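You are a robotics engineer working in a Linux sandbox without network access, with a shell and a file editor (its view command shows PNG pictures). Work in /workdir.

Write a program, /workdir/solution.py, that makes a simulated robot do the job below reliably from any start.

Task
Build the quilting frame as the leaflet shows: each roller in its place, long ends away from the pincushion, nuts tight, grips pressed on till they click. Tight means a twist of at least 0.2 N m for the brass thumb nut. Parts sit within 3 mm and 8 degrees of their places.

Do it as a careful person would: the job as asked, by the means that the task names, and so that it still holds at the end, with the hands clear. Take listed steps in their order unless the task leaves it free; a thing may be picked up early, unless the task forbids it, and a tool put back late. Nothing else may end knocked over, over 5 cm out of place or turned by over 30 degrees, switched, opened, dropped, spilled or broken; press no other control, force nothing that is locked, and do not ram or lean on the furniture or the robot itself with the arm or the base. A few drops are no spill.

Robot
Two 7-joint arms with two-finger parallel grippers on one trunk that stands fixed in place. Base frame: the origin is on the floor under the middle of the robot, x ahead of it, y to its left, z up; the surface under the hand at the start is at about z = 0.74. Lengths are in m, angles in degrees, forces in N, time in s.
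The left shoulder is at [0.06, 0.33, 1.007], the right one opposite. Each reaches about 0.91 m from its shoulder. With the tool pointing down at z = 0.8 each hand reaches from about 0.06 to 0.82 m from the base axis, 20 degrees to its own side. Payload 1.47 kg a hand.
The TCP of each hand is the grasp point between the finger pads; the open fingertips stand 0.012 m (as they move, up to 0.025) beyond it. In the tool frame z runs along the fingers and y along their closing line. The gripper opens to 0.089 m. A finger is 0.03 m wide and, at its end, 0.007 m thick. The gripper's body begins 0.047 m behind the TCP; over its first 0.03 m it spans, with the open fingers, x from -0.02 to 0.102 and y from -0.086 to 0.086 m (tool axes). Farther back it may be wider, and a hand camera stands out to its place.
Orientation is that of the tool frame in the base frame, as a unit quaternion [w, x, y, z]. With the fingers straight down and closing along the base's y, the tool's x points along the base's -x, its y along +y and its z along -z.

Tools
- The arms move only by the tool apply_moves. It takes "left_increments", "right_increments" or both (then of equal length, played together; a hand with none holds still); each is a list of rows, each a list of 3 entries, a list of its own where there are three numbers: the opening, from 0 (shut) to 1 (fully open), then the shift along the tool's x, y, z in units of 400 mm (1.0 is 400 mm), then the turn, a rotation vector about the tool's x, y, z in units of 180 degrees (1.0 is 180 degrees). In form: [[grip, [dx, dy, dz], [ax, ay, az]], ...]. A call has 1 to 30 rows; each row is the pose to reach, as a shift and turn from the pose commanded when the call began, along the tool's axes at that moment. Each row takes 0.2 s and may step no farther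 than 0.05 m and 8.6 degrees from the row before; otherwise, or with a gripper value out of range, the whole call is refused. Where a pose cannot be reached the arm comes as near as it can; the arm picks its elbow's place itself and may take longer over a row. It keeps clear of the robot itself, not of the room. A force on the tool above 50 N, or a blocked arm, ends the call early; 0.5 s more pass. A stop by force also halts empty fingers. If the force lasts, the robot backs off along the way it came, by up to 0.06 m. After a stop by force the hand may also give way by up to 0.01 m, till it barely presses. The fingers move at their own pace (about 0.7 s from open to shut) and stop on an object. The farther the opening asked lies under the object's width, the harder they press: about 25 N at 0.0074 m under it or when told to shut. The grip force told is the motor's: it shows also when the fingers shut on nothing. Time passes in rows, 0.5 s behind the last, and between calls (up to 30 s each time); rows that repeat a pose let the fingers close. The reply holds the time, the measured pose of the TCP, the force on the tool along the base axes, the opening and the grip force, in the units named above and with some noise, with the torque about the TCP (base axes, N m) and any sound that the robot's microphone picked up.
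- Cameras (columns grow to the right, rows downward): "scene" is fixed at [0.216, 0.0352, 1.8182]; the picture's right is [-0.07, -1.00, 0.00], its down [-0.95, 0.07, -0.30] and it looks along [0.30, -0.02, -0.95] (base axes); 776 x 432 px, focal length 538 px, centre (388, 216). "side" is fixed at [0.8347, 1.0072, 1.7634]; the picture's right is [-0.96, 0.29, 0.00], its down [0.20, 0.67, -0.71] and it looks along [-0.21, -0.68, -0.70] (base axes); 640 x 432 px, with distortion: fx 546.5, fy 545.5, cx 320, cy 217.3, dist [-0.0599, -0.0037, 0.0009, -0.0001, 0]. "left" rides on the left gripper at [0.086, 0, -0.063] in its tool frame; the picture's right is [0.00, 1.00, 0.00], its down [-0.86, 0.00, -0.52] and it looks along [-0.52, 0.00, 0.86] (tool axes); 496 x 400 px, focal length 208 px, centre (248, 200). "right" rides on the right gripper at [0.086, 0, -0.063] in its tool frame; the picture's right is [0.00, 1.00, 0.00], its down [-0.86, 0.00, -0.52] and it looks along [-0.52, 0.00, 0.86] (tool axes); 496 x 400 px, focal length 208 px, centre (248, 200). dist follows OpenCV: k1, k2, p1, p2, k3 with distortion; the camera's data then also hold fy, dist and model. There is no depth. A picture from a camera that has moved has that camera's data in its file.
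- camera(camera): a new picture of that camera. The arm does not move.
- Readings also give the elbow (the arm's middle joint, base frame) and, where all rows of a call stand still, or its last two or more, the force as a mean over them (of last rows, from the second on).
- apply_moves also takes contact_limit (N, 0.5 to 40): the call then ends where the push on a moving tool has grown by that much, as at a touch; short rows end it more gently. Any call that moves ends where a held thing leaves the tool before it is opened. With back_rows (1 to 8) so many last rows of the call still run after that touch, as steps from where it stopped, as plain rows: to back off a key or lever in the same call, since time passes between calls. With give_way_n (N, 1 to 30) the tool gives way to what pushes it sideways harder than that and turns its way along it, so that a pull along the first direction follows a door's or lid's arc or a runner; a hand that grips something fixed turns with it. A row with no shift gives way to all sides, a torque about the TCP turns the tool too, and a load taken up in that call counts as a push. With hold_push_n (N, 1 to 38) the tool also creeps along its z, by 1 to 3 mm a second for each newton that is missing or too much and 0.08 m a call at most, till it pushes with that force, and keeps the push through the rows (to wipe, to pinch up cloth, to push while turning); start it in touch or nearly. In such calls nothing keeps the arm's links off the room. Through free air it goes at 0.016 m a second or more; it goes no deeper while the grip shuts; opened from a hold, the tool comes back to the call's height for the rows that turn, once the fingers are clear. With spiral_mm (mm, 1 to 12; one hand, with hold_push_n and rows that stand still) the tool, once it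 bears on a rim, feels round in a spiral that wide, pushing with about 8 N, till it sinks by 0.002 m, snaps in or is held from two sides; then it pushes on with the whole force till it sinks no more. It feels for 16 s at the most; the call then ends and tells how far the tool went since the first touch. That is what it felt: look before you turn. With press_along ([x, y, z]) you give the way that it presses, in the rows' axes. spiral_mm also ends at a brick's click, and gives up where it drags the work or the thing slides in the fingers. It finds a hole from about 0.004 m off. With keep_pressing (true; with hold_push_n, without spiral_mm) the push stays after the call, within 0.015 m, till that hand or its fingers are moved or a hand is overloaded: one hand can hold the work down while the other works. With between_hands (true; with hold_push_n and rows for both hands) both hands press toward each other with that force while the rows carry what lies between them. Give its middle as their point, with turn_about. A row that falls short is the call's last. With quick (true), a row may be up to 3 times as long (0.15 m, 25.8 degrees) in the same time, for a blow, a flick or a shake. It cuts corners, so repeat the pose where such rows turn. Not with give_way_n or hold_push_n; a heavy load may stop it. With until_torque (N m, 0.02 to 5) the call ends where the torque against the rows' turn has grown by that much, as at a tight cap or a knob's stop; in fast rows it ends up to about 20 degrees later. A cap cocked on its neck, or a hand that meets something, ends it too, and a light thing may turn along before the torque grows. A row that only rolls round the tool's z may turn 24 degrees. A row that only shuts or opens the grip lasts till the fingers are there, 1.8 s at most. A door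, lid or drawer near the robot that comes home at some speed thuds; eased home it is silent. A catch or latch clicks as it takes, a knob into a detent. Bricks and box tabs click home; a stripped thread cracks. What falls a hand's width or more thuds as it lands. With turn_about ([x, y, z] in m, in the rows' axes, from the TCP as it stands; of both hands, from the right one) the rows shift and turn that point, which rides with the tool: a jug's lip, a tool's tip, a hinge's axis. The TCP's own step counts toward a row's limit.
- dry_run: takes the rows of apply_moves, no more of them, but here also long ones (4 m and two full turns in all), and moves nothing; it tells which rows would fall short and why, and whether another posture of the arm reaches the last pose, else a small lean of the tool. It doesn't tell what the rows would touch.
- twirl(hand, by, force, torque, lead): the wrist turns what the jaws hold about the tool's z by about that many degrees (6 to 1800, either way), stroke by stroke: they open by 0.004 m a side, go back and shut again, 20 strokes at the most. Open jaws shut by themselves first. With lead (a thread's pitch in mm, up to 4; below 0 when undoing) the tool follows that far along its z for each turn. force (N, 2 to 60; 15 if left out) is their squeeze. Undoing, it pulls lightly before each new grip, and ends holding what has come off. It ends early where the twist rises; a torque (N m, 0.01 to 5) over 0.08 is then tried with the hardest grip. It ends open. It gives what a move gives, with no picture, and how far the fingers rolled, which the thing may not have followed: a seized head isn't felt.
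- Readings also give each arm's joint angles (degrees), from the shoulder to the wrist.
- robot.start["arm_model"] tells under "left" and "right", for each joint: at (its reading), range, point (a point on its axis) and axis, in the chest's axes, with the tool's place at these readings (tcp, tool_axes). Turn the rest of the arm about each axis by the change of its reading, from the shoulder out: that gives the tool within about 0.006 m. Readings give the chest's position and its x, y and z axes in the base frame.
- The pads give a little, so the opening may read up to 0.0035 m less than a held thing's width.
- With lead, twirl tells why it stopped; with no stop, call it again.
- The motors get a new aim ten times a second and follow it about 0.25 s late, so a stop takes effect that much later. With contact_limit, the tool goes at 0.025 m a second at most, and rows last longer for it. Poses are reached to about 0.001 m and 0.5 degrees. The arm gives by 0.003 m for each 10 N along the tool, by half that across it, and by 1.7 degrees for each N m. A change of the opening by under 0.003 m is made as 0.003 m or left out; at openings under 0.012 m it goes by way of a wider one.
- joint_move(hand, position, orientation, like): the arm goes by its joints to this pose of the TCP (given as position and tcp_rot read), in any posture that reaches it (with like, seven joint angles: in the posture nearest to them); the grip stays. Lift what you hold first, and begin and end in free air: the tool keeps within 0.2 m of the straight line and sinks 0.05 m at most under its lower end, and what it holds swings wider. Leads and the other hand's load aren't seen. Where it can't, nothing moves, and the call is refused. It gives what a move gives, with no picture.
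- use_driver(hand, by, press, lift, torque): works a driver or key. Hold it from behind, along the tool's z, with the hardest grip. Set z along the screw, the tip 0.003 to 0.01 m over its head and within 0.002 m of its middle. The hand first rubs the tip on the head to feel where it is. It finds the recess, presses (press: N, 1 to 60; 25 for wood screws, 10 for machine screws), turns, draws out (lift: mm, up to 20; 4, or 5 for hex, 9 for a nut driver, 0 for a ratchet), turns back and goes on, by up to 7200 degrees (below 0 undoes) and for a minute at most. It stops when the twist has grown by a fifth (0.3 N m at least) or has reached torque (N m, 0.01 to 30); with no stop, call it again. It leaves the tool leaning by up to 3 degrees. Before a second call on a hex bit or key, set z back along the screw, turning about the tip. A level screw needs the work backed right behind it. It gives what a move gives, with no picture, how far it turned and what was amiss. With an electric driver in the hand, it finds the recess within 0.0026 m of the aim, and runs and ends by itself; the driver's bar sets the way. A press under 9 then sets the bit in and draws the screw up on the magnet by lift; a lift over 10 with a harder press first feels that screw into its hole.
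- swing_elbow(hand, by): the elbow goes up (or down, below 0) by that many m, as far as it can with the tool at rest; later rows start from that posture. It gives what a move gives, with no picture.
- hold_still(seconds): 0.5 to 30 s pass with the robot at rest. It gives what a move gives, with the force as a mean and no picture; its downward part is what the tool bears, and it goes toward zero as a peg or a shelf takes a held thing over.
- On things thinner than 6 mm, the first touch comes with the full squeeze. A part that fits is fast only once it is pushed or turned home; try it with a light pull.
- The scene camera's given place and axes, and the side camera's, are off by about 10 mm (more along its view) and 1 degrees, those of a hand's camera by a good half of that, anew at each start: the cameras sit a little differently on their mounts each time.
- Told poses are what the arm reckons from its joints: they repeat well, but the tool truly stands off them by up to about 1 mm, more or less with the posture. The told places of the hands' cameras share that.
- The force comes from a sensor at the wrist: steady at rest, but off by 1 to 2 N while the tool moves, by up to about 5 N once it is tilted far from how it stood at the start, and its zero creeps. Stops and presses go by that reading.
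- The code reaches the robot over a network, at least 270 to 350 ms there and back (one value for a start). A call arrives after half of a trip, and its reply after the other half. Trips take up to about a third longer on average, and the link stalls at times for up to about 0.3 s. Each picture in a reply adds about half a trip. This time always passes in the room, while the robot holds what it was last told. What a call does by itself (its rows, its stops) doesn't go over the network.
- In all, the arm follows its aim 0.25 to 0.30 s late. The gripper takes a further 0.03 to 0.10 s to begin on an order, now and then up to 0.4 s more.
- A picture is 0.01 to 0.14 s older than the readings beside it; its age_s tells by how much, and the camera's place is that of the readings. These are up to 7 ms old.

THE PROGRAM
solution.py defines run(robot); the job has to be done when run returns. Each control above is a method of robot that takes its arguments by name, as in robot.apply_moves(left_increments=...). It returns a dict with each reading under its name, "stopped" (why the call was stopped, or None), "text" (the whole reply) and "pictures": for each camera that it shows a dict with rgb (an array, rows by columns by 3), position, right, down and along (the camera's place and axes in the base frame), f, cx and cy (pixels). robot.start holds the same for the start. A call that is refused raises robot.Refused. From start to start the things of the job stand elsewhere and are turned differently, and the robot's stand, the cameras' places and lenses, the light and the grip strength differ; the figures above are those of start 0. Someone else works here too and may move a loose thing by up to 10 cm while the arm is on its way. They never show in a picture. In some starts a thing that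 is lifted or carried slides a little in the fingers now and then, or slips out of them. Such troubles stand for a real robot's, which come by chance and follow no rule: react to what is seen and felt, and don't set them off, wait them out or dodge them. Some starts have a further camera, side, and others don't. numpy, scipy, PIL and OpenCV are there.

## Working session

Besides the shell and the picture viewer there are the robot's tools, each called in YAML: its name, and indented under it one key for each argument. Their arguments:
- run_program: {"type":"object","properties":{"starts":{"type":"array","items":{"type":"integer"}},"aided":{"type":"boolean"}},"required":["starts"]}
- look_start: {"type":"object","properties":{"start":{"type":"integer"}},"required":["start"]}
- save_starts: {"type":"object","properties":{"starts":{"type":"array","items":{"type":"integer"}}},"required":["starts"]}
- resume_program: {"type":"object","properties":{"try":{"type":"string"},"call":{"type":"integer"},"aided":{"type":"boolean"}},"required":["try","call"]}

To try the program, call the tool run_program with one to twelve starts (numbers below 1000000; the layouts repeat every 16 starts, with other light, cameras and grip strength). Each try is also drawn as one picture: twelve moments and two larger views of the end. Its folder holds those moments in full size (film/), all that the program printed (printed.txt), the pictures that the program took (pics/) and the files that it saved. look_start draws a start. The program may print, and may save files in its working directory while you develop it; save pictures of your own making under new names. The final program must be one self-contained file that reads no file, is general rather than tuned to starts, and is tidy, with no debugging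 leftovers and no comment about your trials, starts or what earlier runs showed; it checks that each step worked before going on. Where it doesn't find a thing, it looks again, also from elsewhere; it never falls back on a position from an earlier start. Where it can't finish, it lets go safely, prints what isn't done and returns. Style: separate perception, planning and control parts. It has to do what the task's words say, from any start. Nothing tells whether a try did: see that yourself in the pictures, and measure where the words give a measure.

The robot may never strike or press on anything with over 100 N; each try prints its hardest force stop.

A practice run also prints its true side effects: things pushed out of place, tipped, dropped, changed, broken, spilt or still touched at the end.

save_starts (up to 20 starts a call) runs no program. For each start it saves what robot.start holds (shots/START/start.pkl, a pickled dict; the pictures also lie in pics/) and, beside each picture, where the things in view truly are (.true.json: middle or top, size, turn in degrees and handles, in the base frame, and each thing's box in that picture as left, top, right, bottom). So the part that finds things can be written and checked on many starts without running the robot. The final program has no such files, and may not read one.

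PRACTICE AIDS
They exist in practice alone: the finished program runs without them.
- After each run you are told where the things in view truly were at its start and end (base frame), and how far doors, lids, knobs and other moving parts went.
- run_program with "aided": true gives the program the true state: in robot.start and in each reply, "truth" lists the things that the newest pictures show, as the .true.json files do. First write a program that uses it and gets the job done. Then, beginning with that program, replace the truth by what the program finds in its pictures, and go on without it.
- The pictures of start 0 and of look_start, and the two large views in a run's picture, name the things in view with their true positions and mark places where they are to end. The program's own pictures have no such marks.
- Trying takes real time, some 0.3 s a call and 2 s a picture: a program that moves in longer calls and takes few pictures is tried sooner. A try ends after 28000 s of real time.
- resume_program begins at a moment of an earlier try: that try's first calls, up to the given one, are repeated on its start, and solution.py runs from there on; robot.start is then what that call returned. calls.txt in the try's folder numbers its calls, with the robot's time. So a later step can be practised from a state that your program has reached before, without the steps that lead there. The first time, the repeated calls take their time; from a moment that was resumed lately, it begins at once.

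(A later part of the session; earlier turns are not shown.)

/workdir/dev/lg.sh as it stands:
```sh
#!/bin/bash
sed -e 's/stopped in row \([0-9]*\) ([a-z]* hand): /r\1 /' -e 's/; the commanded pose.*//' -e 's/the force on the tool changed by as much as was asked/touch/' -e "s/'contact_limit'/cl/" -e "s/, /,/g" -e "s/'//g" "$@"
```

```bash
cd /workdir; awk '/^BACK PLAN/{f=1} f' runs/027_start800002/log.txt | grep -v "EXAM\|camera" | dev/lg.sh | cut -c1-200 | head -64; grep -A12 Traceback runs/027_start800002/log.txt | grep -v "^  #" | cut -c1-160 | head -30
```

```text
BACK PLAN nut [406.6,158.9,753.6] tilt180 s0.00 RELAY left h-105 t-24 c3.9 up5.3 > h0 t66 c8.7 up13.3
  #55 t=111.7 apply r 2  p=[390.9,163.2,913.2] o=88.3 g=0.0 F=[0.3,-0.3,-0.7] T=[0.0,-0.08,0.02]   
  #56 t=115.3 joint r   p=[329.4,-339.9,1080.1] o=88.3 g=0.0 F=[0.0,-0.3,0.2] T=[0.05,0.0,0.02]   [7,-50,-6,141,-5,80,4]
  #57 t=117.3 joint l   p=[407.2,158.5,923.5] o=88.7 g=0.1 F=[0.0,-0.6,0.2] T=[0.06,-0.01,0.02]   [40,-6,-2,132,-24,66,-54]
  #59 t=120.1 apply l 7  p=[406.5,159.2,819.9] o=88.7 g=0.0 F=[-0.1,0.0,0.5] T=[-0.04,0.0,0.01]   
  #61 t=123.0 apply l 3  p=[407.8,159.9,820.2] o=41.2 g=0.0 F=[0.0,-0.2,0.1] T=[0.01,0.0,0.01]   
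  #62 t=125.8 apply l 10 {cl: 4} p=[407.8,160.1,774.5] o=41.2 g=0.2 F=[-0.3,0.0,0.3] T=[-0.02,-0.04,0.0]   
  #63 t=127.3 apply l 2  p=[407.8,159.8,774.8] o=25.1 g=27.4 F=[-0.7,-0.2,0.4] T=[0.0,-0.03,-0.01]   
  #64 t=129.3 apply l 7  p=[407.0,159.9,884.2] o=0.0 g=16.4 F=[-0.5,-0.2,-0.3] T=[0.04,-0.07,-0.01] STOP r6 the held thing left the tool
PRINT Setback: the nut slipped out of the left hand.
  #65 t=130.7 apply l 3  p=[407.2,159.9,916.7] o=0.0 g=16.1 F=[-0.2,-0.1,-0.1] T=[0.02,-0.03,0.0]   
 LOOK [407.1,159.7,746.0]
  #66 t=132.7 apply l 2  p=[407.3,159.7,916.8] o=88.7 g=0.1 F=[-0.3,-0.1,0.3] T=[-0.02,-0.04,-0.01]   
  #67 t=135.7 joint l   p=[397.0,159.4,907.5] o=88.7 g=0.1 F=[-0.2,0.4,-0.2] T=[-0.05,-0.04,-0.03]   [21,-24,10,157,-12,30,40]
BACK PLAN nut [407.3,153.4,753.3] tilt180 s0.74 RELAY left h-105 t-24 c4.3 up5.4 > h0 t66 c8.8 up13.4
  #69 t=140.6 apply l 2  p=[396.7,159.2,917.6] o=88.7 g=0.0 F=[0.1,0.2,0.0] T=[-0.02,0.02,-0.01]   
  #70 t=143.5 joint l   p=[407.2,152.9,924.2] o=88.7 g=0.1 F=[0.0,-0.8,0.0] T=[0.07,-0.02,0.0]   [34,-5,4,131,-24,66,-54]
  #72 t=146.3 apply l 7  p=[407.1,153.6,820.1] o=88.7 g=0.1 F=[-0.1,-0.2,0.2] T=[0.01,-0.01,0.01]   
  #74 t=149.2 apply l 3  p=[408.4,154.3,820.2] o=41.5 g=0.1 F=[-0.1,-0.4,0.2] T=[0.04,-0.02,0.01]   
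  #75 t=152.1 apply l 10 {cl: 4} p=[407.8,154.9,774.3] o=41.5 g=0.1 F=[-0.5,-0.5,0.7] T=[0.02,-0.06,-0.01]   
  #76 t=153.6 apply l 2  p=[407.7,154.7,774.5] o=25.7 g=28.1 F=[-0.8,-0.4,0.5] T=[0.04,-0.08,-0.02]   
  #77 t=155.9 apply l 7  p=[407.3,153.7,924.5] o=0.0 g=19.9 F=[-0.1,-0.1,0.0] T=[0.0,-0.02,0.01] STOP r7 the held thing left the tool
PRINT Setback: the nut slipped out of the left hand.
 LOOK [407.3,153.5,746.0]
  #78 t=157.9 apply l 2  p=[407.3,153.6,924.5] o=88.7 g=0.1 F=[-0.3,-0.3,0.2] T=[0.02,-0.04,0.0]   
  #79 t=160.7 joint l   p=[330.4,419.9,1080.1] o=88.7 g=0.0 F=[-0.1,0.0,0.5] T=[0.01,-0.02,0.0]   [1,-48,-14,139,-9,79,-8]
  #80 t=163.3 joint r   p=[381.2,122.7,898.0] o=88.3 g=0.0 F=[0.2,0.0,-0.1] T=[0.02,0.02,0.01]   [37,8,16,133,-21,9,23]
BACK PLAN nut [407.9,153.0,753.4] tilt0 s0.73 seat left h-105 t-14 c1.6 up0.0 > h75 t-14 c0.5 up0.0
  #82 t=165.9 apply r 2  p=[381.0,121.6,915.0] o=88.3 g=0.1 F=[0.2,-0.2,-0.4] T=[0.05,0.0,0.0]   
  #83 t=168.4 joint r   p=[329.8,-340.4,1079.7] o=88.3 g=0.1 F=[0.2,0.1,0.2] T=[-0.01,0.03,-0.01]   [7,-51,-6,141,-5,80,4]
  #84 t=171.4 joint l   p=[407.6,153.8,923.0] o=88.7 g=0.0 F=[-0.2,-0.1,0.7] T=[-0.02,-0.03,0.0]   [26,-9,8,134,-14,60,-64]
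  #86 t=175.1 apply l 7  p=[408.8,151.8,818.4] o=88.7 g=0.1 F=[-0.1,0.0,-0.1] T=[0.0,-0.01,0.0]   
PRINT Setback: a nut lies otherwise than it seemed.
  #88 t=178.3 apply l 5  p=[407.5,151.7,918.5] o=88.7 g=0.0 F=[-0.5,-0.1,0.1] T=[0.01,-0.08,-0.01]   
BACK PLAN nut [408.3,153.5,752.8] tilt180 s0.73 RELAY left h90 t-24 c7.0 up6.0 > h0 t66 c8.8 up13.4
  #89 t=185.7 joint l   p=[408.3,153.7,925.4] o=88.7 g=0.1 F=[0.2,0.4,0.3] T=[-0.02,0.04,-0.03]   [14,-17,2,145,32,49,86]
  #91 t=188.0 apply l 4  p=[408.2,153.6,892.4] o=88.7 g=0.2 F=[0.3,0.1,0.0] T=[0.0,0.05,-0.03]   
  #93 t=190.9 apply l 3  p=[408.0,152.5,892.7] o=41.5 g=0.0 F=[0.5,0.1,-0.2] T=[-0.01,0.08,-0.03]   
  #94 t=194.9 apply l 24 {cl: 4} p=[407.9,152.0,825.0] o=41.5 g=0.1 F=[0.2,0.1,0.0] T=[0.01,0.05,-0.03] STOP r16 touch
PRINT Setback: the hand met something over a nut.
  #95 t=196.8 apply l 5  p=[407.7,152.2,917.7] o=41.5 g=0.2 F=[0.2,0.0,-0.2] T=[0.01,0.03,-0.02]   
BACK PLAN nut [407.6,152.6,752.6] tilt180 s0.73 RELAY left h-75 t-24 c7.3 up6.1 > h0 t66 c8.8 up13.4
  #96 t=201.7 apply l 2  p=[407.8,152.0,917.4] o=88.7 g=0.1 F=[0.2,0.2,-0.3] T=[-0.02,0.04,-0.02]   
  #97 t=205.1 joint l   p=[408.2,152.5,924.8] o=88.7 g=0.0 F=[0.1,-0.4,0.2] T=[0.04,0.0,0.01]   [12,2,24,121,-16,77,-32]
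  #99 t=207.3 apply l 4  p=[407.0,152.2,883.6] o=88.7 g=0.1 F=[-0.2,-0.5,0.2] T=[0.04,-0.02,0.0]   
  #101 t=210.3 apply l 3  p=[408.0,154.0,883.5] o=41.5 g=0.0 F=[-0.3,-0.5,0.5] T=[0.03,-0.05,-0.01]   
  #102 t=215.5 apply l 22 {cl: 4} p=[408.1,154.2,775.7] o=41.5 g=0.1 F=[-0.1,-0.2,0.2] T=[0.01,-0.02,0.01]   
  #103 t=217.2 apply l 2  p=[408.1,154.4,774.7] o=25.1 g=27.7 F=[0.1,-0.1,0.3] T=[0.02,0.01,0.01]   
  #104 t=219.5 apply l 7  p=[408.4,154.1,925.7] o=25.1 g=27.8 F=[-0.3,-0.1,0.0] T=[-0.01,-0.04,-0.01]   
 TOOK nut [408.0,153.7,752.2] tilt180 s0.73 place h0 t66 c8.8 up13.4 
  #105 joint_move REFUSED it found no way there; nothing moved [70.0,15.0,9.0,125.0,-84.0,67.0,136.0] [0.345,-0.121,0.914]
  #106 t=222.5 joint l   p=[422.9,56.1,914.1] o=25.1 g=28.1 F=[-0.5,-0.2,-0.2] T=[0.0,-0.03,-0.02]   [38,9,19,123,-50,72,52]
  #107 t=225.2 joint l   p=[345.5,-121.7,914.8] o=25.1 g=28.1 F=[-0.3,0.5,-1.3] T=[0.0,-0.09,-0.11]   [68,16,11,124,-84,67,136]
 HELD shift [-0.4,0.0,-0.0] turn [ 0.  0. -0.] 
  #109 t=227.5 apply l 4  p=[346.3,-121.1,821.3] o=25.1 g=28.1 F=[-0.4,0.5,-1.2] T=[0.0,-0.09,-0.11]   
  #110 t=230.5 apply l 11 {cl: 3} p=[346.0,-120.9,771.0] o=25.1 g=27.9 F=[-0.3,0.4,-0.8] T=[0.01,-0.04,-0.1]   
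  #111 t=232.0 apply l 2  p=[346.0,-120.6,771.0] o=31.3 g=0.0 F=[-0.2,0.5,-0.5] T=[0.0,-0.06,-0.11]   
  #112 t=234.0 apply l 6  p=[346.0,-121.0,800.8] o=31.3 g=0.0 F=[-0.1,0.5,-0.8] T=[0.0,-0.09,-0.12]   
  #113 t=236.1 apply l 6  p=[345.3,-120.2,913.3] o=31.3 g=0.2 F=[0.0,0.5,-0.6] T=[-0.01,-0.07,-0.11]   
BACK  TRUTH-mine [2.2,2.2,0.5] tilt 90 yaw 89.0
BACK PLAN nut [367.8,-121.2,758.5] tilt90 s0.00 seat left h0 t-14 c1.3 up0.0 > h-90 t76 c5.9 up0.0
  #115 t=238.5 apply l 2  p=[345.4,-121.1,913.5] o=88.7 g=0.0 F=[-0.2,0.3,-0.5] T=[0.0,-0.06,-0.09]   
  #116 t=241.3 joint l   p=[370.0,-121.7,925.2] o=88.7 g=0.1 F=[-0.1,-0.3,-0.1] T=[0.04,-0.01,0.0]   [37,25,18,92,4,73,52]
  #118 t=244.2 apply l 7  p=[369.9,-121.3,821.1] o=88.7 g=0.0 F=[0.1,-0.2,0.3] T=[0.03,0.01,0.0]   
Traceback (most recent call last):
  File "solution.py", line 2801, in _drag_drill
    try: f()
         ~^^
  File "solution.py", line 2799, in <lambda>
    todo = [lambda: drag(NUTS), lambda: drag(BARS), lambda: drag(GRIPS), lambda: drag(LEGS, drag(LEGS)), lambda: drag(CHEEKS)] if _START % 2 else [lambda: flip(
                                                                                                                                                                
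  File "solution.py", line 2784, in flip
    job.porter.set_down(tr.arm, tr.goal, job.porter.take(tr)); part = scene.loose[-1]
                                         ~~~~~~~~~~~~~~~^^^^
  File "solution.py", line 2654, in g
    r = f(*a, **k)
  File "solution.py", line 2179, in take
--
Traceback (most recent call last):
  File "solution.py", line 2801, in _drag_drill
    try: f()
         ~^^
  File "solution.py", line 2799, in <lambda>
    todo = [lambda: drag(NUTS), lambda: drag(BARS), lambda: drag(GRIPS), lambda: drag(LEGS, drag(LEGS)), lambda: drag(CHEEKS)] if _START % 2 else [lambda: flip(
                                                                                                                                                                
  File "solution.py", line 2784, in flip
    job.porter.set_down(tr.arm, tr.goal, job.porter.take(tr)); part = scene.loose[-1]
                                         ~~~~~~~~~~~~~~~^^^^
  File "solution.py", line 2654, in g
    r = f(*a, **k)
  File "solution.py", line 2179, in take
```

run_program:
  starts: [132,159,200,201,202,203,204,205,206,207,208,209]
  aided: true

```text
start 132: the program ran to its end; ended at 1897 s after 883 calls; force stops 0; side effects: none; picture: runs/028_start132/film.png
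truly, at the start (base frame, m): quilting frame base middle [0.707, 0.138, 0.807], turned -90.0 degrees; round leg middle [0.495, 0.233, 0.766], turned 70.0 degrees; round leg middle [0.567, 0.223, 0.766], turned -90.0 degrees; round leg middle [0.554, -0.047, 0.766], turned -103.0 degrees; round leg middle [0.563, 0.074, 0.766], turned -94.0 degrees; notched cheek middle [0.697, -0.097, 0.763], turned -90.0 degrees; top bar middle [0.697, -0.203, 0.752], turned -90.0 degrees; notched cheek middle [0.697, -0.15, 0.763], turned -90.0 degrees; top bar middle [0.626, -0.295, 0.752], turned -53.0 degrees; cloth roller middle [0.667, 0.429, 0.767], turned 90.0 degrees; cloth roller middle [0.667, 0.369, 0.767], turned 90.0 degrees; cloth roller middle [0.667, 0.489, 0.767], turned 90.0 degrees; pincushion middle [0.564, 0.003, 0.765], turned -90.0 degrees; brass thumb nut middle [0.473, 0.283, 0.748], turned 84.0 degrees; brass thumb nut middle [0.529, 0.285, 0.753], turned 172.0 degrees; brass thumb nut middle [0.472, 0.363, 0.75], turned 81.0 degrees
truly, at the end (base frame, m): quilting frame base middle [0.706, 0.15, 0.807], turned -90.0 degrees; round leg middle [0.629, 0.23, 0.786], turned 26.0 degrees; round leg middle [0.784, 0.229, 0.786], turned -70.0 degrees; round leg middle [0.782, 0.009, 0.786], turned -5.0 degrees; round leg middle [0.627, 0.011, 0.786], turned -144.0 degrees; notched cheek middle [0.706, 0.23, 0.823], turned -90.0 degrees; top bar middle [0.704, 0.009, 0.846], turned -90.0 degrees; notched cheek middle [0.704, 0.009, 0.823], turned -91.0 degrees; top bar middle [0.707, 0.229, 0.846], turned -91.0 degrees; cloth roller middle [0.658, 0.112, 0.833], turned 0.0 degrees; cloth roller middle [0.705, 0.113, 0.833], turned 0.0 degrees; cloth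 roller middle [0.75, 0.111, 0.833], turned 0.0 degrees; pincushion middle [0.707, 0.28, 0.785], turned 180.0 degrees; brass thumb nut middle [0.628, 0.23, 0.859], turned 59.0 degrees; brass thumb nut middle [0.784, 0.229, 0.859], turned 144.0 degrees; brass thumb nut middle [0.627, 0.01, 0.859], turned -48.0 degrees
Setback: the hand did not close on a nut.
Setback: a grip is not where it was.
Setback: a grip is not where it was.
Setback: the hand met something over a pincushion.
The frame is built.

start 159: the program ran to its end; ended at 1818 s after 875 calls; force stops 0; side effects: none; picture: runs/028_start159/film.png
truly, at the start (base frame, m): quilting frame base middle [0.607, 0.138, 0.807], turned -90.0 degrees; round leg middle [0.385, 0.331, 0.766], turned -16.0 degrees; round leg middle [0.467, 0.223, 0.766], turned -90.0 degrees; round leg middle [0.467, 0.163, 0.766], turned -90.0 degrees; round leg middle [0.461, -0.212, 0.766], turned -41.0 degrees; notched cheek middle [0.597, -0.097, 0.763], turned -90.0 degrees; top bar middle [0.597, -0.203, 0.752], turned -90.0 degrees; notched cheek middle [0.597, -0.15, 0.763], turned -90.0 degrees; top bar middle [0.547, -0.297, 0.751], turned 113.0 degrees; cloth roller middle [0.567, 0.429, 0.767], turned 90.0 degrees; cloth roller middle [0.567, 0.369, 0.767], turned 90.0 degrees; cloth roller middle [0.567, 0.489, 0.767], turned 90.0 degrees; pincushion middle [0.474, -0.008, 0.765], turned -1.0 degrees; brass thumb nut middle [0.412, 0.283, 0.753], turned 90.0 degrees; brass thumb nut middle [0.39, 0.382, 0.753], turned 70.0 degrees; brass thumb nut middle [0.401, 0.238, 0.753], turned -48.0 degrees
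truly, at the end (base frame, m): quilting frame base middle [0.612, 0.152, 0.807], turned -88.0 degrees; round leg middle [0.687, 0.234, 0.786], turned -117.0 degrees; round leg middle [0.531, 0.23, 0.786], turned 170.0 degrees; round leg middle [0.694, 0.015, 0.786], turned -93.0 degrees; round leg middle [0.538, 0.011, 0.786], turned 5.0 degrees; notched cheek middle [0.609, 0.232, 0.823], turned -88.0 degrees; top bar middle [0.61, 0.233, 0.846], turned -88.0 degrees; notched cheek middle [0.616, 0.013, 0.823], turned -88.0 degrees; top bar middle [0.616, 0.012, 0.846], turned 92.0 degrees; cloth roller middle [0.567, 0.113, 0.833], turned 1.0 degrees; cloth roller middle [0.612, 0.115, 0.833], turned 2.0 degrees; cloth roller middle [0.659, 0.117, 0.833], turned 2.0 degrees; pincushion middle [0.608, 0.282, 0.785], turned -121.0 degrees; brass thumb nut middle [0.531, 0.23, 0.859], turned -83.0 degrees; brass thumb nut middle [0.538, 0.01, 0.859], turned -42.0 degrees; brass thumb nut middle [0.694, 0.015, 0.859], turned -158.0 degrees
Setback: the cheek slipped out of the right hand.
Setback: the cheek slipped out of the right hand.
Setback: the left arm refused a move: it found no way there; nothing moved.
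Setback: the grip slipped out of the left hand.
Setback: the hand met something over a pincushion.
The frame is built.

start 200: the program ran to its end; ended at 1731 s after 825 calls; force stops 0; side effects: none; picture: runs/028_start200/film.png
truly, at the start (base frame, m): quilting frame base middle [0.557, 0.038, 0.807], turned -90.0 degrees; round leg middle [0.311, 0.247, 0.75], turned 95.0 degrees; round leg middle [0.417, 0.123, 0.766], turned -90.0 degrees; round leg middle [0.404, 0.048, 0.766], turned 106.0 degrees; round leg middle [0.42, -0.212, 0.766], turned 26.0 degrees; notched cheek middle [0.547, -0.197, 0.763], turned -90.0 degrees; top bar middle [0.616, -0.307, 0.752], turned 91.0 degrees; notched cheek middle [0.547, -0.25, 0.763], turned -90.0 degrees; top bar middle [0.547, -0.356, 0.752], turned -90.0 degrees; cloth roller middle [0.517, 0.329, 0.767], turned 90.0 degrees; cloth roller middle [0.517, 0.269, 0.767], turned 90.0 degrees; cloth roller middle [0.517, 0.389, 0.767], turned 90.0 degrees; pincushion middle [0.482, -0.302, 0.765], turned 24.0 degrees; brass thumb nut middle [0.351, 0.1, 0.753], turned 153.0 degrees; brass thumb nut middle [0.318, 0.16, 0.747], turned 110.0 degrees; brass thumb nut middle [0.428, 0.184, 0.753], turned 174.0 degrees
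truly, at the end (base frame, m): quilting frame base middle [0.56, 0.048, 0.807], turned -88.0 degrees; round leg middle [0.636, 0.129, 0.786], turned -166.0 degrees; round leg middle [0.479, 0.126, 0.786], turned 159.0 degrees; round leg middle [0.642, -0.09, 0.786], turned 119.0 degrees; round leg middle [0.485, -0.094, 0.786], turned -2.0 degrees; notched cheek middle [0.558, 0.128, 0.823], turned -89.0 degrees; top bar middle [0.558, 0.129, 0.846], turned -89.0 degrees; notched cheek middle [0.564, -0.093, 0.823], turned -89.0 degrees; top bar middle [0.564, -0.092, 0.846], turned -89.0 degrees; cloth roller middle [0.515, 0.009, 0.833], turned 1.0 degrees; cloth roller middle [0.561, 0.01, 0.833], turned 2.0 degrees; cloth roller middle [0.607, 0.011, 0.833], turned 2.0 degrees; pincushion middle [0.557, 0.179, 0.785], turned -8.0 degrees; brass thumb nut middle [0.642, -0.09, 0.861], turned -85.0 degrees; brass thumb nut middle [0.48, 0.126, 0.859], turned -35.0 degrees; brass thumb nut middle [0.636, 0.13, 0.859], turned 77.0 degrees
Setback: the leg slipped out of the right hand.
Setback: a grip is not where it was.
The frame is built.

start 201: the program ran to its end; ended at 1572 s after 768 calls; force stops 0; side effects: none; picture: runs/028_start201/film.png
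truly, at the start (base frame, m): quilting frame base middle [0.657, 0.088, 0.807], turned -90.0 degrees; round leg middle [0.443, 0.184, 0.766], turned 105.0 degrees; round leg middle [0.511, 0.143, 0.766], turned -70.0 degrees; round leg middle [0.576, -0.187, 0.766], turned 39.0 degrees; round leg middle [0.515, 0.038, 0.766], turned -102.0 degrees; notched cheek middle [0.647, -0.147, 0.763], turned -90.0 degrees; top bar middle [0.647, -0.253, 0.752], turned -90.0 degrees; notched cheek middle [0.509, -0.186, 0.763], turned 175.0 degrees; top bar middle [0.604, -0.33, 0.752], turned 74.0 degrees; cloth roller middle [0.617, 0.379, 0.767], turned 90.0 degrees; cloth roller middle [0.617, 0.319, 0.767], turned 90.0 degrees; cloth roller middle [0.617, 0.439, 0.767], turned 90.0 degrees; pincushion middle [0.504, -0.012, 0.765], turned 17.0 degrees; brass thumb nut middle [0.423, 0.296, 0.748], turned 16.0 degrees; brass thumb nut middle [0.417, -0.06, 0.747], turned -1.0 degrees; brass thumb nut middle [0.462, 0.113, 0.753], turned 90.0 degrees
truly, at the end (base frame, m): quilting frame base middle [0.659, 0.096, 0.807], turned -90.0 degrees; round leg middle [0.737, 0.177, 0.786], turned 175.0 degrees; round leg middle [0.581, 0.176, 0.786], turned -43.0 degrees; round leg middle [0.582, -0.044, 0.786], turned -35.0 degrees; round leg middle [0.738, -0.043, 0.786], turned -128.0 degrees; notched cheek middle [0.658, 0.176, 0.823], turned -90.0 degrees; top bar middle [0.659, 0.177, 0.846], turned -89.0 degrees; notched cheek middle [0.66, -0.044, 0.823], turned 90.0 degrees; top bar middle [0.66, -0.044, 0.846], turned 90.0 degrees; cloth roller middle [0.613, 0.058, 0.833], turned 0.0 degrees; cloth roller middle [0.659, 0.058, 0.833], turned 0.0 degrees;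 cloth roller middle [0.704, 0.059, 0.833], turned 0.0 degrees; pincushion middle [0.658, 0.227, 0.785], turned -76.0 degrees; brass thumb nut middle [0.737, 0.177, 0.859], turned -24.0 degrees; brass thumb nut middle [0.583, -0.044, 0.859], turned -74.0 degrees; brass thumb nut middle [0.581, 0.176, 0.859], turned 80.0 degrees
Setback: the cheek slipped out of the left hand.
Setback: the bar slipped out of the right hand.
The frame is built.

start 202: the program ran to its end; ended at 1700 s after 822 calls; force stops 0; side effects: none; picture: runs/028_start202/film.png
truly, at the start (base frame, m): quilting frame base middle [0.607, 0.138, 0.807], turned -90.0 degrees; round leg middle [0.366, 0.25, 0.76], turned -137.0 degrees; round leg middle [0.467, 0.223, 0.766], turned -90.0 degrees; round leg middle [0.483, 0.145, 0.766], turned 15.0 degrees; round leg middle [0.44, 0.069, 0.766], turned 5.0 degrees; notched cheek middle [0.597, -0.097, 0.763], turned -90.0 degrees; top bar middle [0.597, -0.203, 0.752], turned -90.0 degrees; notched cheek middle [0.597, -0.15, 0.763], turned -90.0 degrees; top bar middle [0.573, -0.262, 0.752], turned 95.0 degrees; cloth roller middle [0.567, 0.429, 0.767], turned 90.0 degrees; cloth roller middle [0.567, 0.369, 0.767], turned 90.0 degrees; cloth roller middle [0.567, 0.489, 0.767], turned 90.0 degrees; pincushion middle [0.464, 0.003, 0.765], turned -90.0 degrees; brass thumb nut middle [0.371, 0.119, 0.748], turned 14.0 degrees; brass thumb nut middle [0.385, 0.343, 0.753], turned 172.0 degrees; brass thumb nut middle [0.374, 0.179, 0.751], turned -113.0 degrees
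truly, at the end (base frame, m): quilting frame base middle [0.611, 0.153, 0.807], turned -89.0 degrees; round leg middle [0.531, 0.232, 0.786], turned -119.0 degrees; round leg middle [0.687, 0.234, 0.786], turned -150.0 degrees; round leg middle [0.691, 0.014, 0.786], turned 35.0 degrees; round leg middle [0.535, 0.011, 0.786], turned 16.0 degrees; notched cheek middle [0.61, 0.233, 0.823], turned -89.0 degrees; top bar middle [0.609, 0.233, 0.846], turned -89.0 degrees; notched cheek middle [0.613, 0.013, 0.823], turned -89.0 degrees; top bar middle [0.613, 0.012, 0.846], turned 91.0 degrees; cloth roller middle [0.566, 0.114, 0.833], turned 1.0 degrees; cloth roller middle [0.611, 0.115, 0.833], turned 1.0 degrees; cloth roller middle [0.658, 0.116, 0.833], turned 1.0 degrees; pincushion middle [0.609, 0.283, 0.785], turned 167.0 degrees; brass thumb nut middle [0.535, 0.011, 0.859], turned -4.0 degrees; brass thumb nut middle [0.687, 0.234, 0.859], turned 88.0 degrees; brass thumb nut middle [0.531, 0.231, 0.859], turned -173.0 degrees
Setback: the hand did not close on a leg.
The frame is built.

start 203: the program ran to its end; ended at 1560 s after 759 calls; force stops 0; side effects: none; picture: runs/028_start203/film.png
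truly, at the start (base frame, m): quilting frame base middle [0.557, 0.038, 0.807], turned -90.0 degrees; round leg middle [0.338, 0.226, 0.766], turned -45.0 degrees; round leg middle [0.312, 0.101, 0.76], turned -129.0 degrees; round leg middle [0.417, 0.063, 0.766], turned -90.0 degrees; round leg middle [0.407, -0.089, 0.766], turned 108.0 degrees; notched cheek middle [0.574, -0.181, 0.763], turned 99.0 degrees; top bar middle [0.547, -0.303, 0.752], turned -90.0 degrees; notched cheek middle [0.547, -0.25, 0.763], turned -90.0 degrees; top bar middle [0.547, -0.356, 0.752], turned -90.0 degrees; cloth roller middle [0.517, 0.329, 0.767], turned 90.0 degrees; cloth roller middle [0.517, 0.269, 0.767], turned 90.0 degrees; cloth roller middle [0.517, 0.389, 0.767], turned 90.0 degrees; pincushion middle [0.411, -0.239, 0.765], turned -115.0 degrees; brass thumb nut middle [0.379, 0.102, 0.753], turned -77.0 degrees; brass thumb nut middle [0.412, 0.188, 0.753], turned -68.0 degrees; brass thumb nut middle [0.313, -0.152, 0.747], turned 179.0 degrees
truly, at the end (base frame, m): quilting frame base middle [0.559, 0.047, 0.807], turned -89.0 degrees; round leg middle [0.636, 0.128, 0.786], turned -89.0 degrees; round leg middle [0.48, 0.126, 0.786], turned -134.0 degrees; round leg middle [0.483, -0.094, 0.786], turned 166.0 degrees; round leg middle [0.639, -0.092, 0.786], turned 142.0 degrees; notched cheek middle [0.559, 0.128, 0.823], turned 91.0 degrees; top bar middle [0.559, 0.128, 0.846], turned -89.0 degrees; notched cheek middle [0.561, -0.092, 0.823], turned -89.0 degrees; top bar middle [0.561, -0.093, 0.846], turned -90.0 degrees; cloth roller middle [0.514, 0.009, 0.833], turned 0.0 degrees; cloth roller middle [0.56, 0.01, 0.833], turned 0.0 degrees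; cloth roller middle [0.606, 0.01, 0.833], turned 1.0 degrees; pincushion middle [0.557, 0.177, 0.785], turned -84.0 degrees; brass thumb nut middle [0.636, 0.128, 0.859], turned -161.0 degrees; brass thumb nut middle [0.48, 0.126, 0.859], turned -91.0 degrees; brass thumb nut middle [0.639, -0.092, 0.859], turned -72.0 degrees
The frame is built.

start 204: the program ran to its end; ended at 1783 s after 867 calls; force stops 0; side effects: none; picture: runs/028_start204/film.png
truly, at the start (base frame, m): quilting frame base middle [0.557, 0.138, 0.807], turned -90.0 degrees; round leg middle [0.417, 0.283, 0.766], turned -90.0 degrees; round leg middle [0.348, 0.098, 0.766], turned 92.0 degrees; round leg middle [0.413, 0.063, 0.766], turned -135.0 degrees; round leg middle [0.43, 0.168, 0.766], turned -178.0 degrees; notched cheek middle [0.53, -0.216, 0.763], turned 79.0 degrees; top bar middle [0.506, -0.057, 0.752], turned 88.0 degrees; notched cheek middle [0.609, -0.129, 0.763], turned -81.0 degrees; top bar middle [0.499, -0.289, 0.752], turned 98.0 degrees; cloth roller middle [0.517, 0.429, 0.767], turned 90.0 degrees; cloth roller middle [0.517, 0.369, 0.767], turned 90.0 degrees; cloth roller middle [0.517, 0.489, 0.767], turned 90.0 degrees; pincushion middle [0.414, 0.003, 0.765], turned -90.0 degrees; brass thumb nut middle [0.314, 0.306, 0.747], turned -79.0 degrees; brass thumb nut middle [0.38, 0.279, 0.753], turned 84.0 degrees; brass thumb nut middle [0.323, 0.372, 0.748], turned -143.0 degrees
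truly, at the end (base frame, m): quilting frame base middle [0.561, 0.151, 0.807], turned -88.0 degrees; round leg middle [0.479, 0.227, 0.786], turned -127.0 degrees; round leg middle [0.488, 0.007, 0.786], turned 88.0 degrees; round leg middle [0.644, 0.014, 0.786], turned -130.0 degrees; round leg middle [0.635, 0.234, 0.786], turned -75.0 degrees; notched cheek middle [0.566, 0.011, 0.823], turned 92.0 degrees; top bar middle [0.557, 0.231, 0.846], turned -88.0 degrees; notched cheek middle [0.557, 0.23, 0.823], turned 92.0 degrees; top bar middle [0.566, 0.011, 0.846], turned 92.0 degrees; cloth roller middle [0.516, 0.111, 0.833], turned 2.0 degrees; cloth roller middle [0.561, 0.112, 0.833], turned 2.0 degrees; cloth roller middle [0.608, 0.115, 0.833], turned 3.0 degrees; pincushion middle [0.556, 0.282, 0.785], turned 150.0 degrees; brass thumb nut middle [0.48, 0.228, 0.859], turned -145.0 degrees; brass thumb nut middle [0.644, 0.014, 0.859], turned 4.0 degrees; brass thumb nut middle [0.635, 0.234, 0.859], turned 74.0 degrees
Setback: the leg slipped out of the left hand.
Setback: the hand met something over a bar.
Setback: a bar is not where it was.
The frame is built.

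start 205: the program ran to its end; ended at 1776 s after 859 calls; force stops 0; side effects: none; picture: runs/028_start205/film.png
truly, at the start (base frame, m): quilting frame base middle [0.668, 0.074, 0.807], turned -88.0 degrees; round leg middle [0.435, 0.183, 0.766], turned -51.0 degrees; round leg middle [0.457, -0.14, 0.766], turned 66.0 degrees; round leg middle [0.639, -0.157, 0.766], turned -36.0 degrees; round leg middle [0.464, 0.038, 0.766], turned 1.0 degrees; notched cheek middle [0.647, -0.197, 0.763], turned -90.0 degrees; top bar middle [0.647, -0.303, 0.752], turned -90.0 degrees; notched cheek middle [0.647, -0.25, 0.763], turned -90.0 degrees; top bar middle [0.673, -0.44, 0.746], turned -107.0 degrees; cloth roller middle [0.617, 0.329, 0.767], turned 90.0 degrees; cloth roller middle [0.617, 0.269, 0.767], turned 90.0 degrees; cloth roller middle [0.617, 0.389, 0.767], turned 90.0 degrees; pincushion middle [0.501, -0.259, 0.765], turned 164.0 degrees; brass thumb nut middle [0.426, 0.255, 0.751], turned 58.0 degrees; brass thumb nut middle [0.423, 0.134, 0.748], turned 81.0 degrees; brass thumb nut middle [0.423, 0.034, 0.748], turned 1.0 degrees
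truly, at the end (base frame, m): quilting frame base middle [0.666, 0.079, 0.807], turned -88.0 degrees; round leg middle [0.741, 0.162, 0.786], turned 139.0 degrees; round leg middle [0.747, -0.059, 0.786], turned -88.0 degrees; round leg middle [0.591, -0.062, 0.786], turned -81.0 degrees; round leg middle [0.586, 0.157, 0.786], turned 38.0 degrees; notched cheek middle [0.663, 0.159, 0.823], turned -89.0 degrees; top bar middle [0.664, 0.159, 0.846], turned -89.0 degrees; notched cheek middle [0.669, -0.061, 0.823], turned -89.0 degrees; top bar middle [0.669, -0.061, 0.846], turned -89.0 degrees; cloth roller middle [0.62, 0.04, 0.833], turned 1.0 degrees; cloth roller middle [0.666, 0.041, 0.833], turned 1.0 degrees; cloth roller middle [0.712, 0.043, 0.833], turned 2.0 degrees; pincushion middle [0.662, 0.21, 0.785], turned 134.0 degrees; brass thumb nut middle [0.585, 0.157, 0.859], turned 123.0 degrees; brass thumb nut middle [0.741, 0.161, 0.859], turned 175.0 degrees; brass thumb nut middle [0.591, -0.063, 0.859], turned 100.0 degrees
Setback: the right arm was stopped in row 14 (right hand): the held thing left the tool; the commanded pose is now the measured one.
The frame is built.

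start 206: the program ran to its end; ended at 1488 s after 729 calls; force stops 0; side effects: none; picture: runs/028_start206/film.png
truly, at the start (base frame, m): quilting frame base middle [0.657, 0.138, 0.807], turned -90.0 degrees; round leg middle [0.413, 0.016, 0.76], turned -75.0 degrees; round leg middle [0.439, 0.339, 0.766], turned 86.0 degrees; round leg middle [0.512, -0.128, 0.766], turned -16.0 degrees; round leg middle [0.502, 0.147, 0.766], turned 125.0 degrees; notched cheek middle [0.647, -0.097, 0.763], turned -90.0 degrees; top bar middle [0.647, -0.203, 0.752], turned -90.0 degrees; notched cheek middle [0.647, -0.15, 0.763], turned -90.0 degrees; top bar middle [0.647, -0.256, 0.752], turned -90.0 degrees; cloth roller middle [0.617, 0.429, 0.767], turned 90.0 degrees; cloth roller middle [0.617, 0.369, 0.767], turned 90.0 degrees; cloth roller middle [0.617, 0.489, 0.767], turned 90.0 degrees; pincushion middle [0.517, 0.048, 0.765], turned 82.0 degrees; brass thumb nut middle [0.416, 0.227, 0.747], turned 93.0 degrees; brass thumb nut middle [0.532, 0.193, 0.753], turned 8.0 degrees; brass thumb nut middle [0.413, 0.274, 0.747], turned 158.0 degrees
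truly, at the end (base frame, m): quilting frame base middle [0.658, 0.149, 0.807], turned -89.0 degrees; round leg middle [0.582, 0.008, 0.786], turned -55.0 degrees; round leg middle [0.579, 0.228, 0.786], turned 131.0 degrees; round leg middle [0.738, 0.009, 0.786], turned 150.0 degrees; round leg middle [0.735, 0.229, 0.786], turned -124.0 degrees; notched cheek middle [0.657, 0.228, 0.823], turned -89.0 degrees; top bar middle [0.657, 0.229, 0.846], turned -90.0 degrees; notched cheek middle [0.66, 0.009, 0.823], turned -89.0 degrees; top bar middle [0.66, 0.009, 0.846], turned -90.0 degrees; cloth roller middle [0.613, 0.111, 0.833], turned 0.0 degrees; cloth roller middle [0.658, 0.111, 0.833], turned 0.0 degrees; cloth roller middle [0.704, 0.112, 0.833], turned 1.0 degrees; pincushion middle [0.657, 0.279, 0.785], turned -8.0 degrees; brass thumb nut middle [0.735, 0.23, 0.859], turned 79.0 degrees; brass thumb nut middle [0.582, 0.008, 0.859], turned 84.0 degrees; brass thumb nut middle [0.579, 0.228, 0.859], turned 100.0 degrees
The frame is built.

start 207: the program ran to its end; ended at 1745 s after 843 calls; force stops 0; side effects: none; picture: runs/028_start207/film.png
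truly, at the start (base frame, m): quilting frame base middle [0.607, 0.138, 0.807], turned -90.0 degrees; round leg middle [0.385, 0.331, 0.766], turned -16.0 degrees; round leg middle [0.467, 0.223, 0.766], turned -90.0 degrees; round leg middle [0.467, 0.163, 0.766], turned -90.0 degrees; round leg middle [0.461, -0.212, 0.766], turned -41.0 degrees; notched cheek middle [0.597, -0.097, 0.763], turned -90.0 degrees; top bar middle [0.597, -0.203, 0.752], turned -90.0 degrees; notched cheek middle [0.597, -0.15, 0.763], turned -90.0 degrees; top bar middle [0.547, -0.297, 0.751], turned 113.0 degrees; cloth roller middle [0.567, 0.429, 0.767], turned 90.0 degrees; cloth roller middle [0.567, 0.369, 0.767], turned 90.0 degrees; cloth roller middle [0.567, 0.489, 0.767], turned 90.0 degrees; pincushion middle [0.474, -0.008, 0.765], turned -1.0 degrees; brass thumb nut middle [0.412, 0.283, 0.753], turned 90.0 degrees; brass thumb nut middle [0.39, 0.382, 0.753], turned 70.0 degrees; brass thumb nut middle [0.401, 0.238, 0.753], turned -48.0 degrees
truly, at the end (base frame, m): quilting frame base middle [0.61, 0.148, 0.807], turned -89.0 degrees; round leg middle [0.687, 0.23, 0.786], turned -95.0 degrees; round leg middle [0.531, 0.227, 0.786], turned -79.0 degrees; round leg middle [0.691, 0.01, 0.786], turned -91.0 degrees; round leg middle [0.536, 0.007, 0.786], turned -28.0 degrees; notched cheek middle [0.609, 0.228, 0.823], turned -89.0 degrees; top bar middle [0.609, 0.229, 0.846], turned -89.0 degrees; notched cheek middle [0.613, 0.008, 0.823], turned -89.0 degrees; top bar middle [0.613, 0.008, 0.846], turned -88.0 degrees; cloth roller middle [0.565, 0.109, 0.833], turned 1.0 degrees; cloth roller middle [0.611, 0.11, 0.833], turned 1.0 degrees; cloth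 roller middle [0.657, 0.111, 0.833], turned 1.0 degrees; pincushion middle [0.607, 0.279, 0.785], turned -122.0 degrees; brass thumb nut middle [0.531, 0.227, 0.859], turned -88.0 degrees; brass thumb nut middle [0.686, 0.23, 0.859], turned -13.0 degrees; brass thumb nut middle [0.691, 0.01, 0.859], turned -161.0 degrees
Setback: the hand did not close on a bar.
Setback: the hand met something over a pincushion.
The frame is built.

start 208: the program ran to its end; ended at 1660 s after 818 calls; force stops 0; side effects: none; picture: runs/028_start208/film.png
truly, at the start (base frame, m): quilting frame base middle [0.606, 0.162, 0.807], turned -86.0 degrees; round leg middle [0.389, 0.389, 0.766], turned 14.0 degrees; round leg middle [0.391, 0.171, 0.766], turned -88.0 degrees; round leg middle [0.439, -0.094, 0.766], turned 164.0 degrees; round leg middle [0.473, 0.035, 0.766], turned -101.0 degrees; notched cheek middle [0.597, -0.097, 0.763], turned -90.0 degrees; top bar middle [0.597, -0.203, 0.752], turned -90.0 degrees; notched cheek middle [0.597, -0.15, 0.763], turned -90.0 degrees; top bar middle [0.575, -0.264, 0.752], turned -82.0 degrees; cloth roller middle [0.567, 0.429, 0.767], turned 90.0 degrees; cloth roller middle [0.567, 0.369, 0.767], turned 90.0 degrees; cloth roller middle [0.567, 0.489, 0.767], turned 90.0 degrees; pincushion middle [0.426, -0.231, 0.765], turned 162.0 degrees; brass thumb nut middle [0.413, 0.241, 0.753], turned -61.0 degrees; brass thumb nut middle [0.367, 0.212, 0.747], turned -13.0 degrees; brass thumb nut middle [0.365, -0.079, 0.747], turned -87.0 degrees
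truly, at the end (base frame, m): quilting frame base middle [0.609, 0.177, 0.807], turned -83.0 degrees; round leg middle [0.523, 0.248, 0.786], turned 36.0 degrees; round leg middle [0.678, 0.265, 0.786], turned -125.0 degrees; round leg middle [0.548, 0.028, 0.786], turned -170.0 degrees; round leg middle [0.703, 0.047, 0.786], turned -93.0 degrees; notched cheek middle [0.601, 0.256, 0.823], turned -83.0 degrees; top bar middle [0.6, 0.256, 0.846], turned -84.0 degrees; notched cheek middle [0.626, 0.038, 0.823], turned -84.0 degrees; top bar middle [0.626, 0.037, 0.846], turned -84.0 degrees; cloth roller middle [0.568, 0.134, 0.833], turned 6.0 degrees; cloth roller middle [0.614, 0.14, 0.833], turned 7.0 degrees; cloth roller middle [0.66, 0.145, 0.833], turned 7.0 degrees; pincushion middle [0.594, 0.306, 0.785], turned -145.0 degrees; brass thumb nut middle [0.678, 0.265, 0.859], turned 165.0 degrees; brass thumb nut middle [0.523, 0.247, 0.859], turned 7.0 degrees; brass thumb nut middle [0.548, 0.028, 0.859], turned 134.0 degrees
Setback: a leg lies otherwise than it seemed.
Setback: a cheek is not where it was.
The frame is built.

start 209: the program ran to its end; ended at 1615 s after 779 calls; force stops 0; side effects: none; picture: runs/028_start209/film.png
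truly, at the start (base frame, m): quilting frame base middle [0.557, 0.088, 0.807], turned -90.0 degrees; round leg middle [0.316, 0.132, 0.76], turned -156.0 degrees; round leg middle [0.428, 0.182, 0.766], turned 125.0 degrees; round leg middle [0.37, 0.053, 0.766], turned -86.0 degrees; round leg middle [0.417, 0.053, 0.766], turned -90.0 degrees; notched cheek middle [0.547, -0.147, 0.763], turned -90.0 degrees; top bar middle [0.547, -0.253, 0.752], turned -90.0 degrees; notched cheek middle [0.547, -0.2, 0.763], turned -90.0 degrees; top bar middle [0.558, -0.357, 0.75], turned -104.0 degrees; cloth roller middle [0.517, 0.379, 0.767], turned 90.0 degrees; cloth roller middle [0.517, 0.319, 0.767], turned 90.0 degrees; cloth roller middle [0.517, 0.439, 0.767], turned 90.0 degrees; pincushion middle [0.42, -0.079, 0.765], turned -85.0 degrees; brass thumb nut middle [0.314, 0.227, 0.747], turned -130.0 degrees; brass thumb nut middle [0.395, 0.234, 0.753], turned -145.0 degrees; brass thumb nut middle [0.324, 0.054, 0.748], turned -69.0 degrees
truly, at the end (base frame, m): quilting frame base middle [0.56, 0.103, 0.807], turned -88.0 degrees; round leg middle [0.635, 0.186, 0.786], turned 175.0 degrees; round leg middle [0.479, 0.18, 0.786], turned 174.0 degrees; round leg middle [0.642, -0.035, 0.786], turned -20.0 degrees; round leg middle [0.486, -0.04, 0.786], turned -106.0 degrees; notched cheek middle [0.558, 0.182, 0.823], turned -88.0 degrees; top bar middle [0.558, 0.183, 0.846], turned -89.0 degrees; notched cheek middle [0.564, -0.036, 0.823], turned -88.0 degrees; top bar middle [0.563, -0.036, 0.846], turned 92.0 degrees; cloth roller middle [0.515, 0.064, 0.833], turned 1.0 degrees; cloth roller middle [0.56, 0.066, 0.833], turned 2.0 degrees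; cloth roller middle [0.607, 0.067, 0.833], turned 2.0 degrees; pincushion middle [0.556, 0.234, 0.785], turned 126.0 degrees; brass thumb nut middle [0.48, 0.18, 0.859], turned 114.0 degrees; brass thumb nut middle [0.635, 0.185, 0.859], turned 114.0 degrees; brass thumb nut middle [0.486, -0.039, 0.859], turned -4.0 degrees
Setback: the hand did not close on a leg.
The frame is built.
```

```bash
cd /workdir; grep "STROKES\|TIGHT\|HEIGHT nut" runs/028_start200/log.txt | cut -c1-160; awk '/^STROKES/{n++} {print n": "$0}' runs/028_start200/log.txt | grep "NUT \[64[0-9].*-[89]" | cut -c1-160
```

```text
 HEIGHT nut 4.4 TRUTH-mine [-0.4, -1.4, 5.5] tilt 0 yaw 99.0 
 HEIGHT nut 5.1 TRUTH-mine [-0.1, 0.6, 5.5] tilt 0 yaw 150.0 
 HEIGHT nut 5.7 TRUTH-mine [-0.2, -0.1, 5.5] tilt 0 yaw -12.0 
 HEIGHT nut 4.6 TRUTH-mine [155.9, 0.3, 5.5] tilt 0 yaw 151.0 
STROKES ('left', 0, 48, -120) 
 TIGHT TRUTH-mine [-0.0, -0.4, -0.2] tilt 0 yaw 75.0 
STROKES ('left', 0, 56, -112) 
 TIGHT TRUTH-mine [0.2, -0.7, -0.0] tilt 0 yaw -36.0 
STROKES ('right', 0, 120, -48) 
 TIGHT TRUTH-mine [0.2, 0.8, 1.4] tilt 0 yaw -86.0 
STROKES ('left', 0, 32, -136) 
 TIGHT TRUTH-mine [157.8, 0.5, 2.9] tilt 0 yaw -86.0 
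```

```bash
cd /workdir; for s in 132 159 207; do echo == $s; grep -B12 "met something over a pinc" runs/028_start$s/log.txt | grep -v camera | dev/lg.sh | cut -c1-190; grep -A3 "met something over a pinc" runs/028_start$s/log.txt >/dev/null; grep "CHOOSE pinc" runs/028_start$s/log.txt | tail -2; done
```

```text
== 132
CHOOSE pincushion [564.2,2.5,769.4] tilt0 s0.83 seat[-130.0,0.0] left h-165 t0 c1.2 up0.0 > h89 t0 c0.7 up0.0 
  #849 t=1822.9 apply r 5  p=[652.7,-63.7,914.8] o=38.3 g=0.0 F=[-1.4,0.1,0.4] T=[-0.08,-0.19,-0.18]   
  #850 t=1824.6 apply r 2  p=[652.9,-63.7,914.6] o=88.7 g=0.0 F=[-1.3,0.1,0.5] T=[-0.1,-0.19,-0.16]   
  #851 t=1827.8 joint r   p=[329.7,-260.6,1079.5] o=88.7 g=0.1 F=[-1.3,0.0,0.4] T=[0.0,-0.17,0.03]   [-52,-68,34,136,37,96,-28]
  #852 t=1829.7 apply l 2  p=[658.9,262.7,918.5] o=88.7 g=0.1 F=[0.5,0.7,-0.3] T=[-0.08,0.07,0.0]   
  #853 t=1835.2 joint l   p=[564.5,2.4,925.8] o=88.7 g=0.0 F=[0.6,0.4,-0.2] T=[-0.03,0.08,0.01]   [26,28,9,87,-4,66,-129]
  #855 t=1837.9 apply l 7  p=[563.5,2.3,821.4] o=88.7 g=0.0 F=[0.1,0.0,-0.3] T=[0.03,0.0,0.01]   
  EXAM pincushion at [564.2,2.5,769.4] -> pincushion [564.1,3.8,769.8] tilt0 s0.79 TRUTH-mine [-0.1,0.2,-4.8] tilt 0 yaw -90.0 
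  #857 t=1840.9 apply l 3  p=[564.3,3.9,822.0] o=55.6 g=0.2 F=[0.3,0.3,0.1] T=[-0.01,0.03,0.01]   
  #858 t=1843.6 apply l 9 {cl: 4} p=[564.6,3.9,784.8] o=55.6 g=0.1 F=[0.1,0.7,0.5] T=[-0.06,-0.01,0.02] STOP r9 touch
PRINT Setback: the hand met something over a pincushion.
CHOOSE pincushion [564.2, 2.5, 769.4] tilt0 s0.83 seat[-130.0, 0.0] left h-165 t0 c1.2 up0.0 > h89 t0 c0.7 up0.0 
CHOOSE pincushion [564.1, 3.8, 769.8] tilt0 s0.83 seat[-130.0, 0.0] left h180 t-14 c1.1 up0.0 > h89 t-14 c0.9 up0.0 
== 159
CHOOSE pincushion [474.4,-7.5,769.9] tilt0 s0.85 seat[-130.0,0.0] left h-165 t-0 c0.8 up0.0 > h92 t0 c0.6 up0.0 
  #840 t=1743.4 apply r 5  p=[615.8,-58.5,914.3] o=38.0 g=0.1 F=[0.7,0.2,0.5] T=[-0.05,0.03,0.07]   
  #841 t=1745.1 apply r 2  p=[616.1,-58.5,913.4] o=88.8 g=0.0 F=[0.5,-0.1,0.5] T=[-0.05,0.03,0.03]   
  #842 t=1748.2 joint r   p=[329.9,-259.6,1079.8] o=88.8 g=0.0 F=[0.6,0.0,0.9] T=[0.05,0.13,-0.03]   [-52,-68,34,136,37,96,-28]
  #843 t=1750.1 apply l 2  p=[608.5,268.6,919.1] o=88.8 g=0.0 F=[0.1,-0.8,-0.1] T=[0.11,0.01,-0.01]   
  #844 t=1755.5 joint l   p=[474.3,-8.0,925.8] o=88.8 g=0.0 F=[0.3,-0.7,-0.2] T=[0.09,0.05,0.0]   [28,15,12,106,-4,60,-123]
  #846 t=1758.4 apply l 7  p=[473.9,-7.0,821.9] o=88.8 g=0.1 F=[0.2,-0.9,-0.2] T=[0.12,0.03,-0.01]   
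  EXAM pincushion at [474.4,-7.5,769.9] -> pincushion [474.7,-7.5,769.8] tilt0 s0.84 TRUTH-mine [-0.7,-0.5,-4.8] tilt 0 yaw -1.0 
  #848 t=1761.4 apply l 3  p=[475.0,-7.6,821.5] o=55.5 g=0.0 F=[0.1,-1.0,-0.1] T=[0.13,0.02,-0.01]   
  #849 t=1764.2 apply l 10 {cl: 4} p=[474.6,-7.1,784.9] o=55.5 g=0.1 F=[-0.3,-0.5,0.6] T=[0.09,-0.06,0.01] STOP r10 touch
PRINT Setback: the hand met something over a pincushion.
CHOOSE pincushion [474.4, -7.5, 769.9] tilt0 s0.85 seat[-130.0, 0.0] left h-165 t-0 c0.8 up0.0 > h92 t0 c0.6 up0.0 
CHOOSE pincushion [474.7, -7.5, 769.8] tilt0 s0.85 seat[-130.0, 0.0] left h-150 t-14 c1.1 up0.0 > h92 t-14 c0.7 up0.0 
== 207
CHOOSE pincushion [473.8,-7.4,769.8] tilt0 s0.80 seat[-130.0,0.0] left h-165 t0 c1.2 up0.0 > h91 t-0 c0.6 up0.0 
  #808 t=1671.6 apply r 5  p=[657.4,-62.9,914.5] o=38.1 g=0.1 F=[0.9,0.3,0.2] T=[0.04,-0.01,0.13]   
  #809 t=1673.3 apply r 2  p=[657.6,-61.8,914.6] o=88.7 g=0.0 F=[0.8,-0.3,-0.1] T=[0.14,0.0,0.13]   
  #810 t=1676.5 joint r   p=[330.3,-260.0,1079.5] o=88.7 g=0.1 F=[0.7,0.9,0.0] T=[-0.11,0.09,-0.03]   [-52,-68,34,136,37,96,-28]
  #811 t=1678.4 apply l 2  p=[651.6,264.4,919.0] o=88.7 g=0.0 F=[0.4,0.1,0.2] T=[0.0,0.07,0.0]   
  #812 t=1683.8 joint l   p=[473.5,-8.0,926.0] o=88.7 g=0.0 F=[0.5,0.1,0.1] T=[0.0,0.09,0.0]   [30,15,11,106,-3,60,-124]
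  #814 t=1686.7 apply l 7  p=[474.7,-7.0,821.7] o=88.7 g=0.0 F=[0.2,0.2,0.2] T=[-0.01,0.05,0.0]   
  EXAM pincushion at [473.8,-7.4,769.8] -> pincushion [473.6,-7.5,769.7] tilt0 s0.74 TRUTH-mine [0.4,-0.5,-4.7] tilt 0 yaw -1.0 
  #816 t=1690.0 apply l 3  p=[473.1,-7.6,821.9] o=55.6 g=0.0 F=[0.3,0.3,0.4] T=[-0.02,0.06,0.0]   
  #817 t=1692.9 apply l 10 {cl: 4} p=[473.6,-7.6,784.4] o=55.6 g=0.0 F=[0.2,0.3,0.8] T=[0.01,0.04,0.01] STOP r10 touch
PRINT Setback: the hand met something over a pincushion.
CHOOSE pincushion [473.8, -7.4, 769.8] tilt0 s0.80 seat[-130.0, 0.0] left h-165 t0 c1.2 up0.0 > h91 t-0 c0.6 up0.0 
CHOOSE pincushion [473.6, -7.5, 769.7] tilt0 s0.80 seat[-130.0, 0.0] left h-150 t-14 c1.1 up0.0 > h91 t-14 c0.7 up0.0 
```

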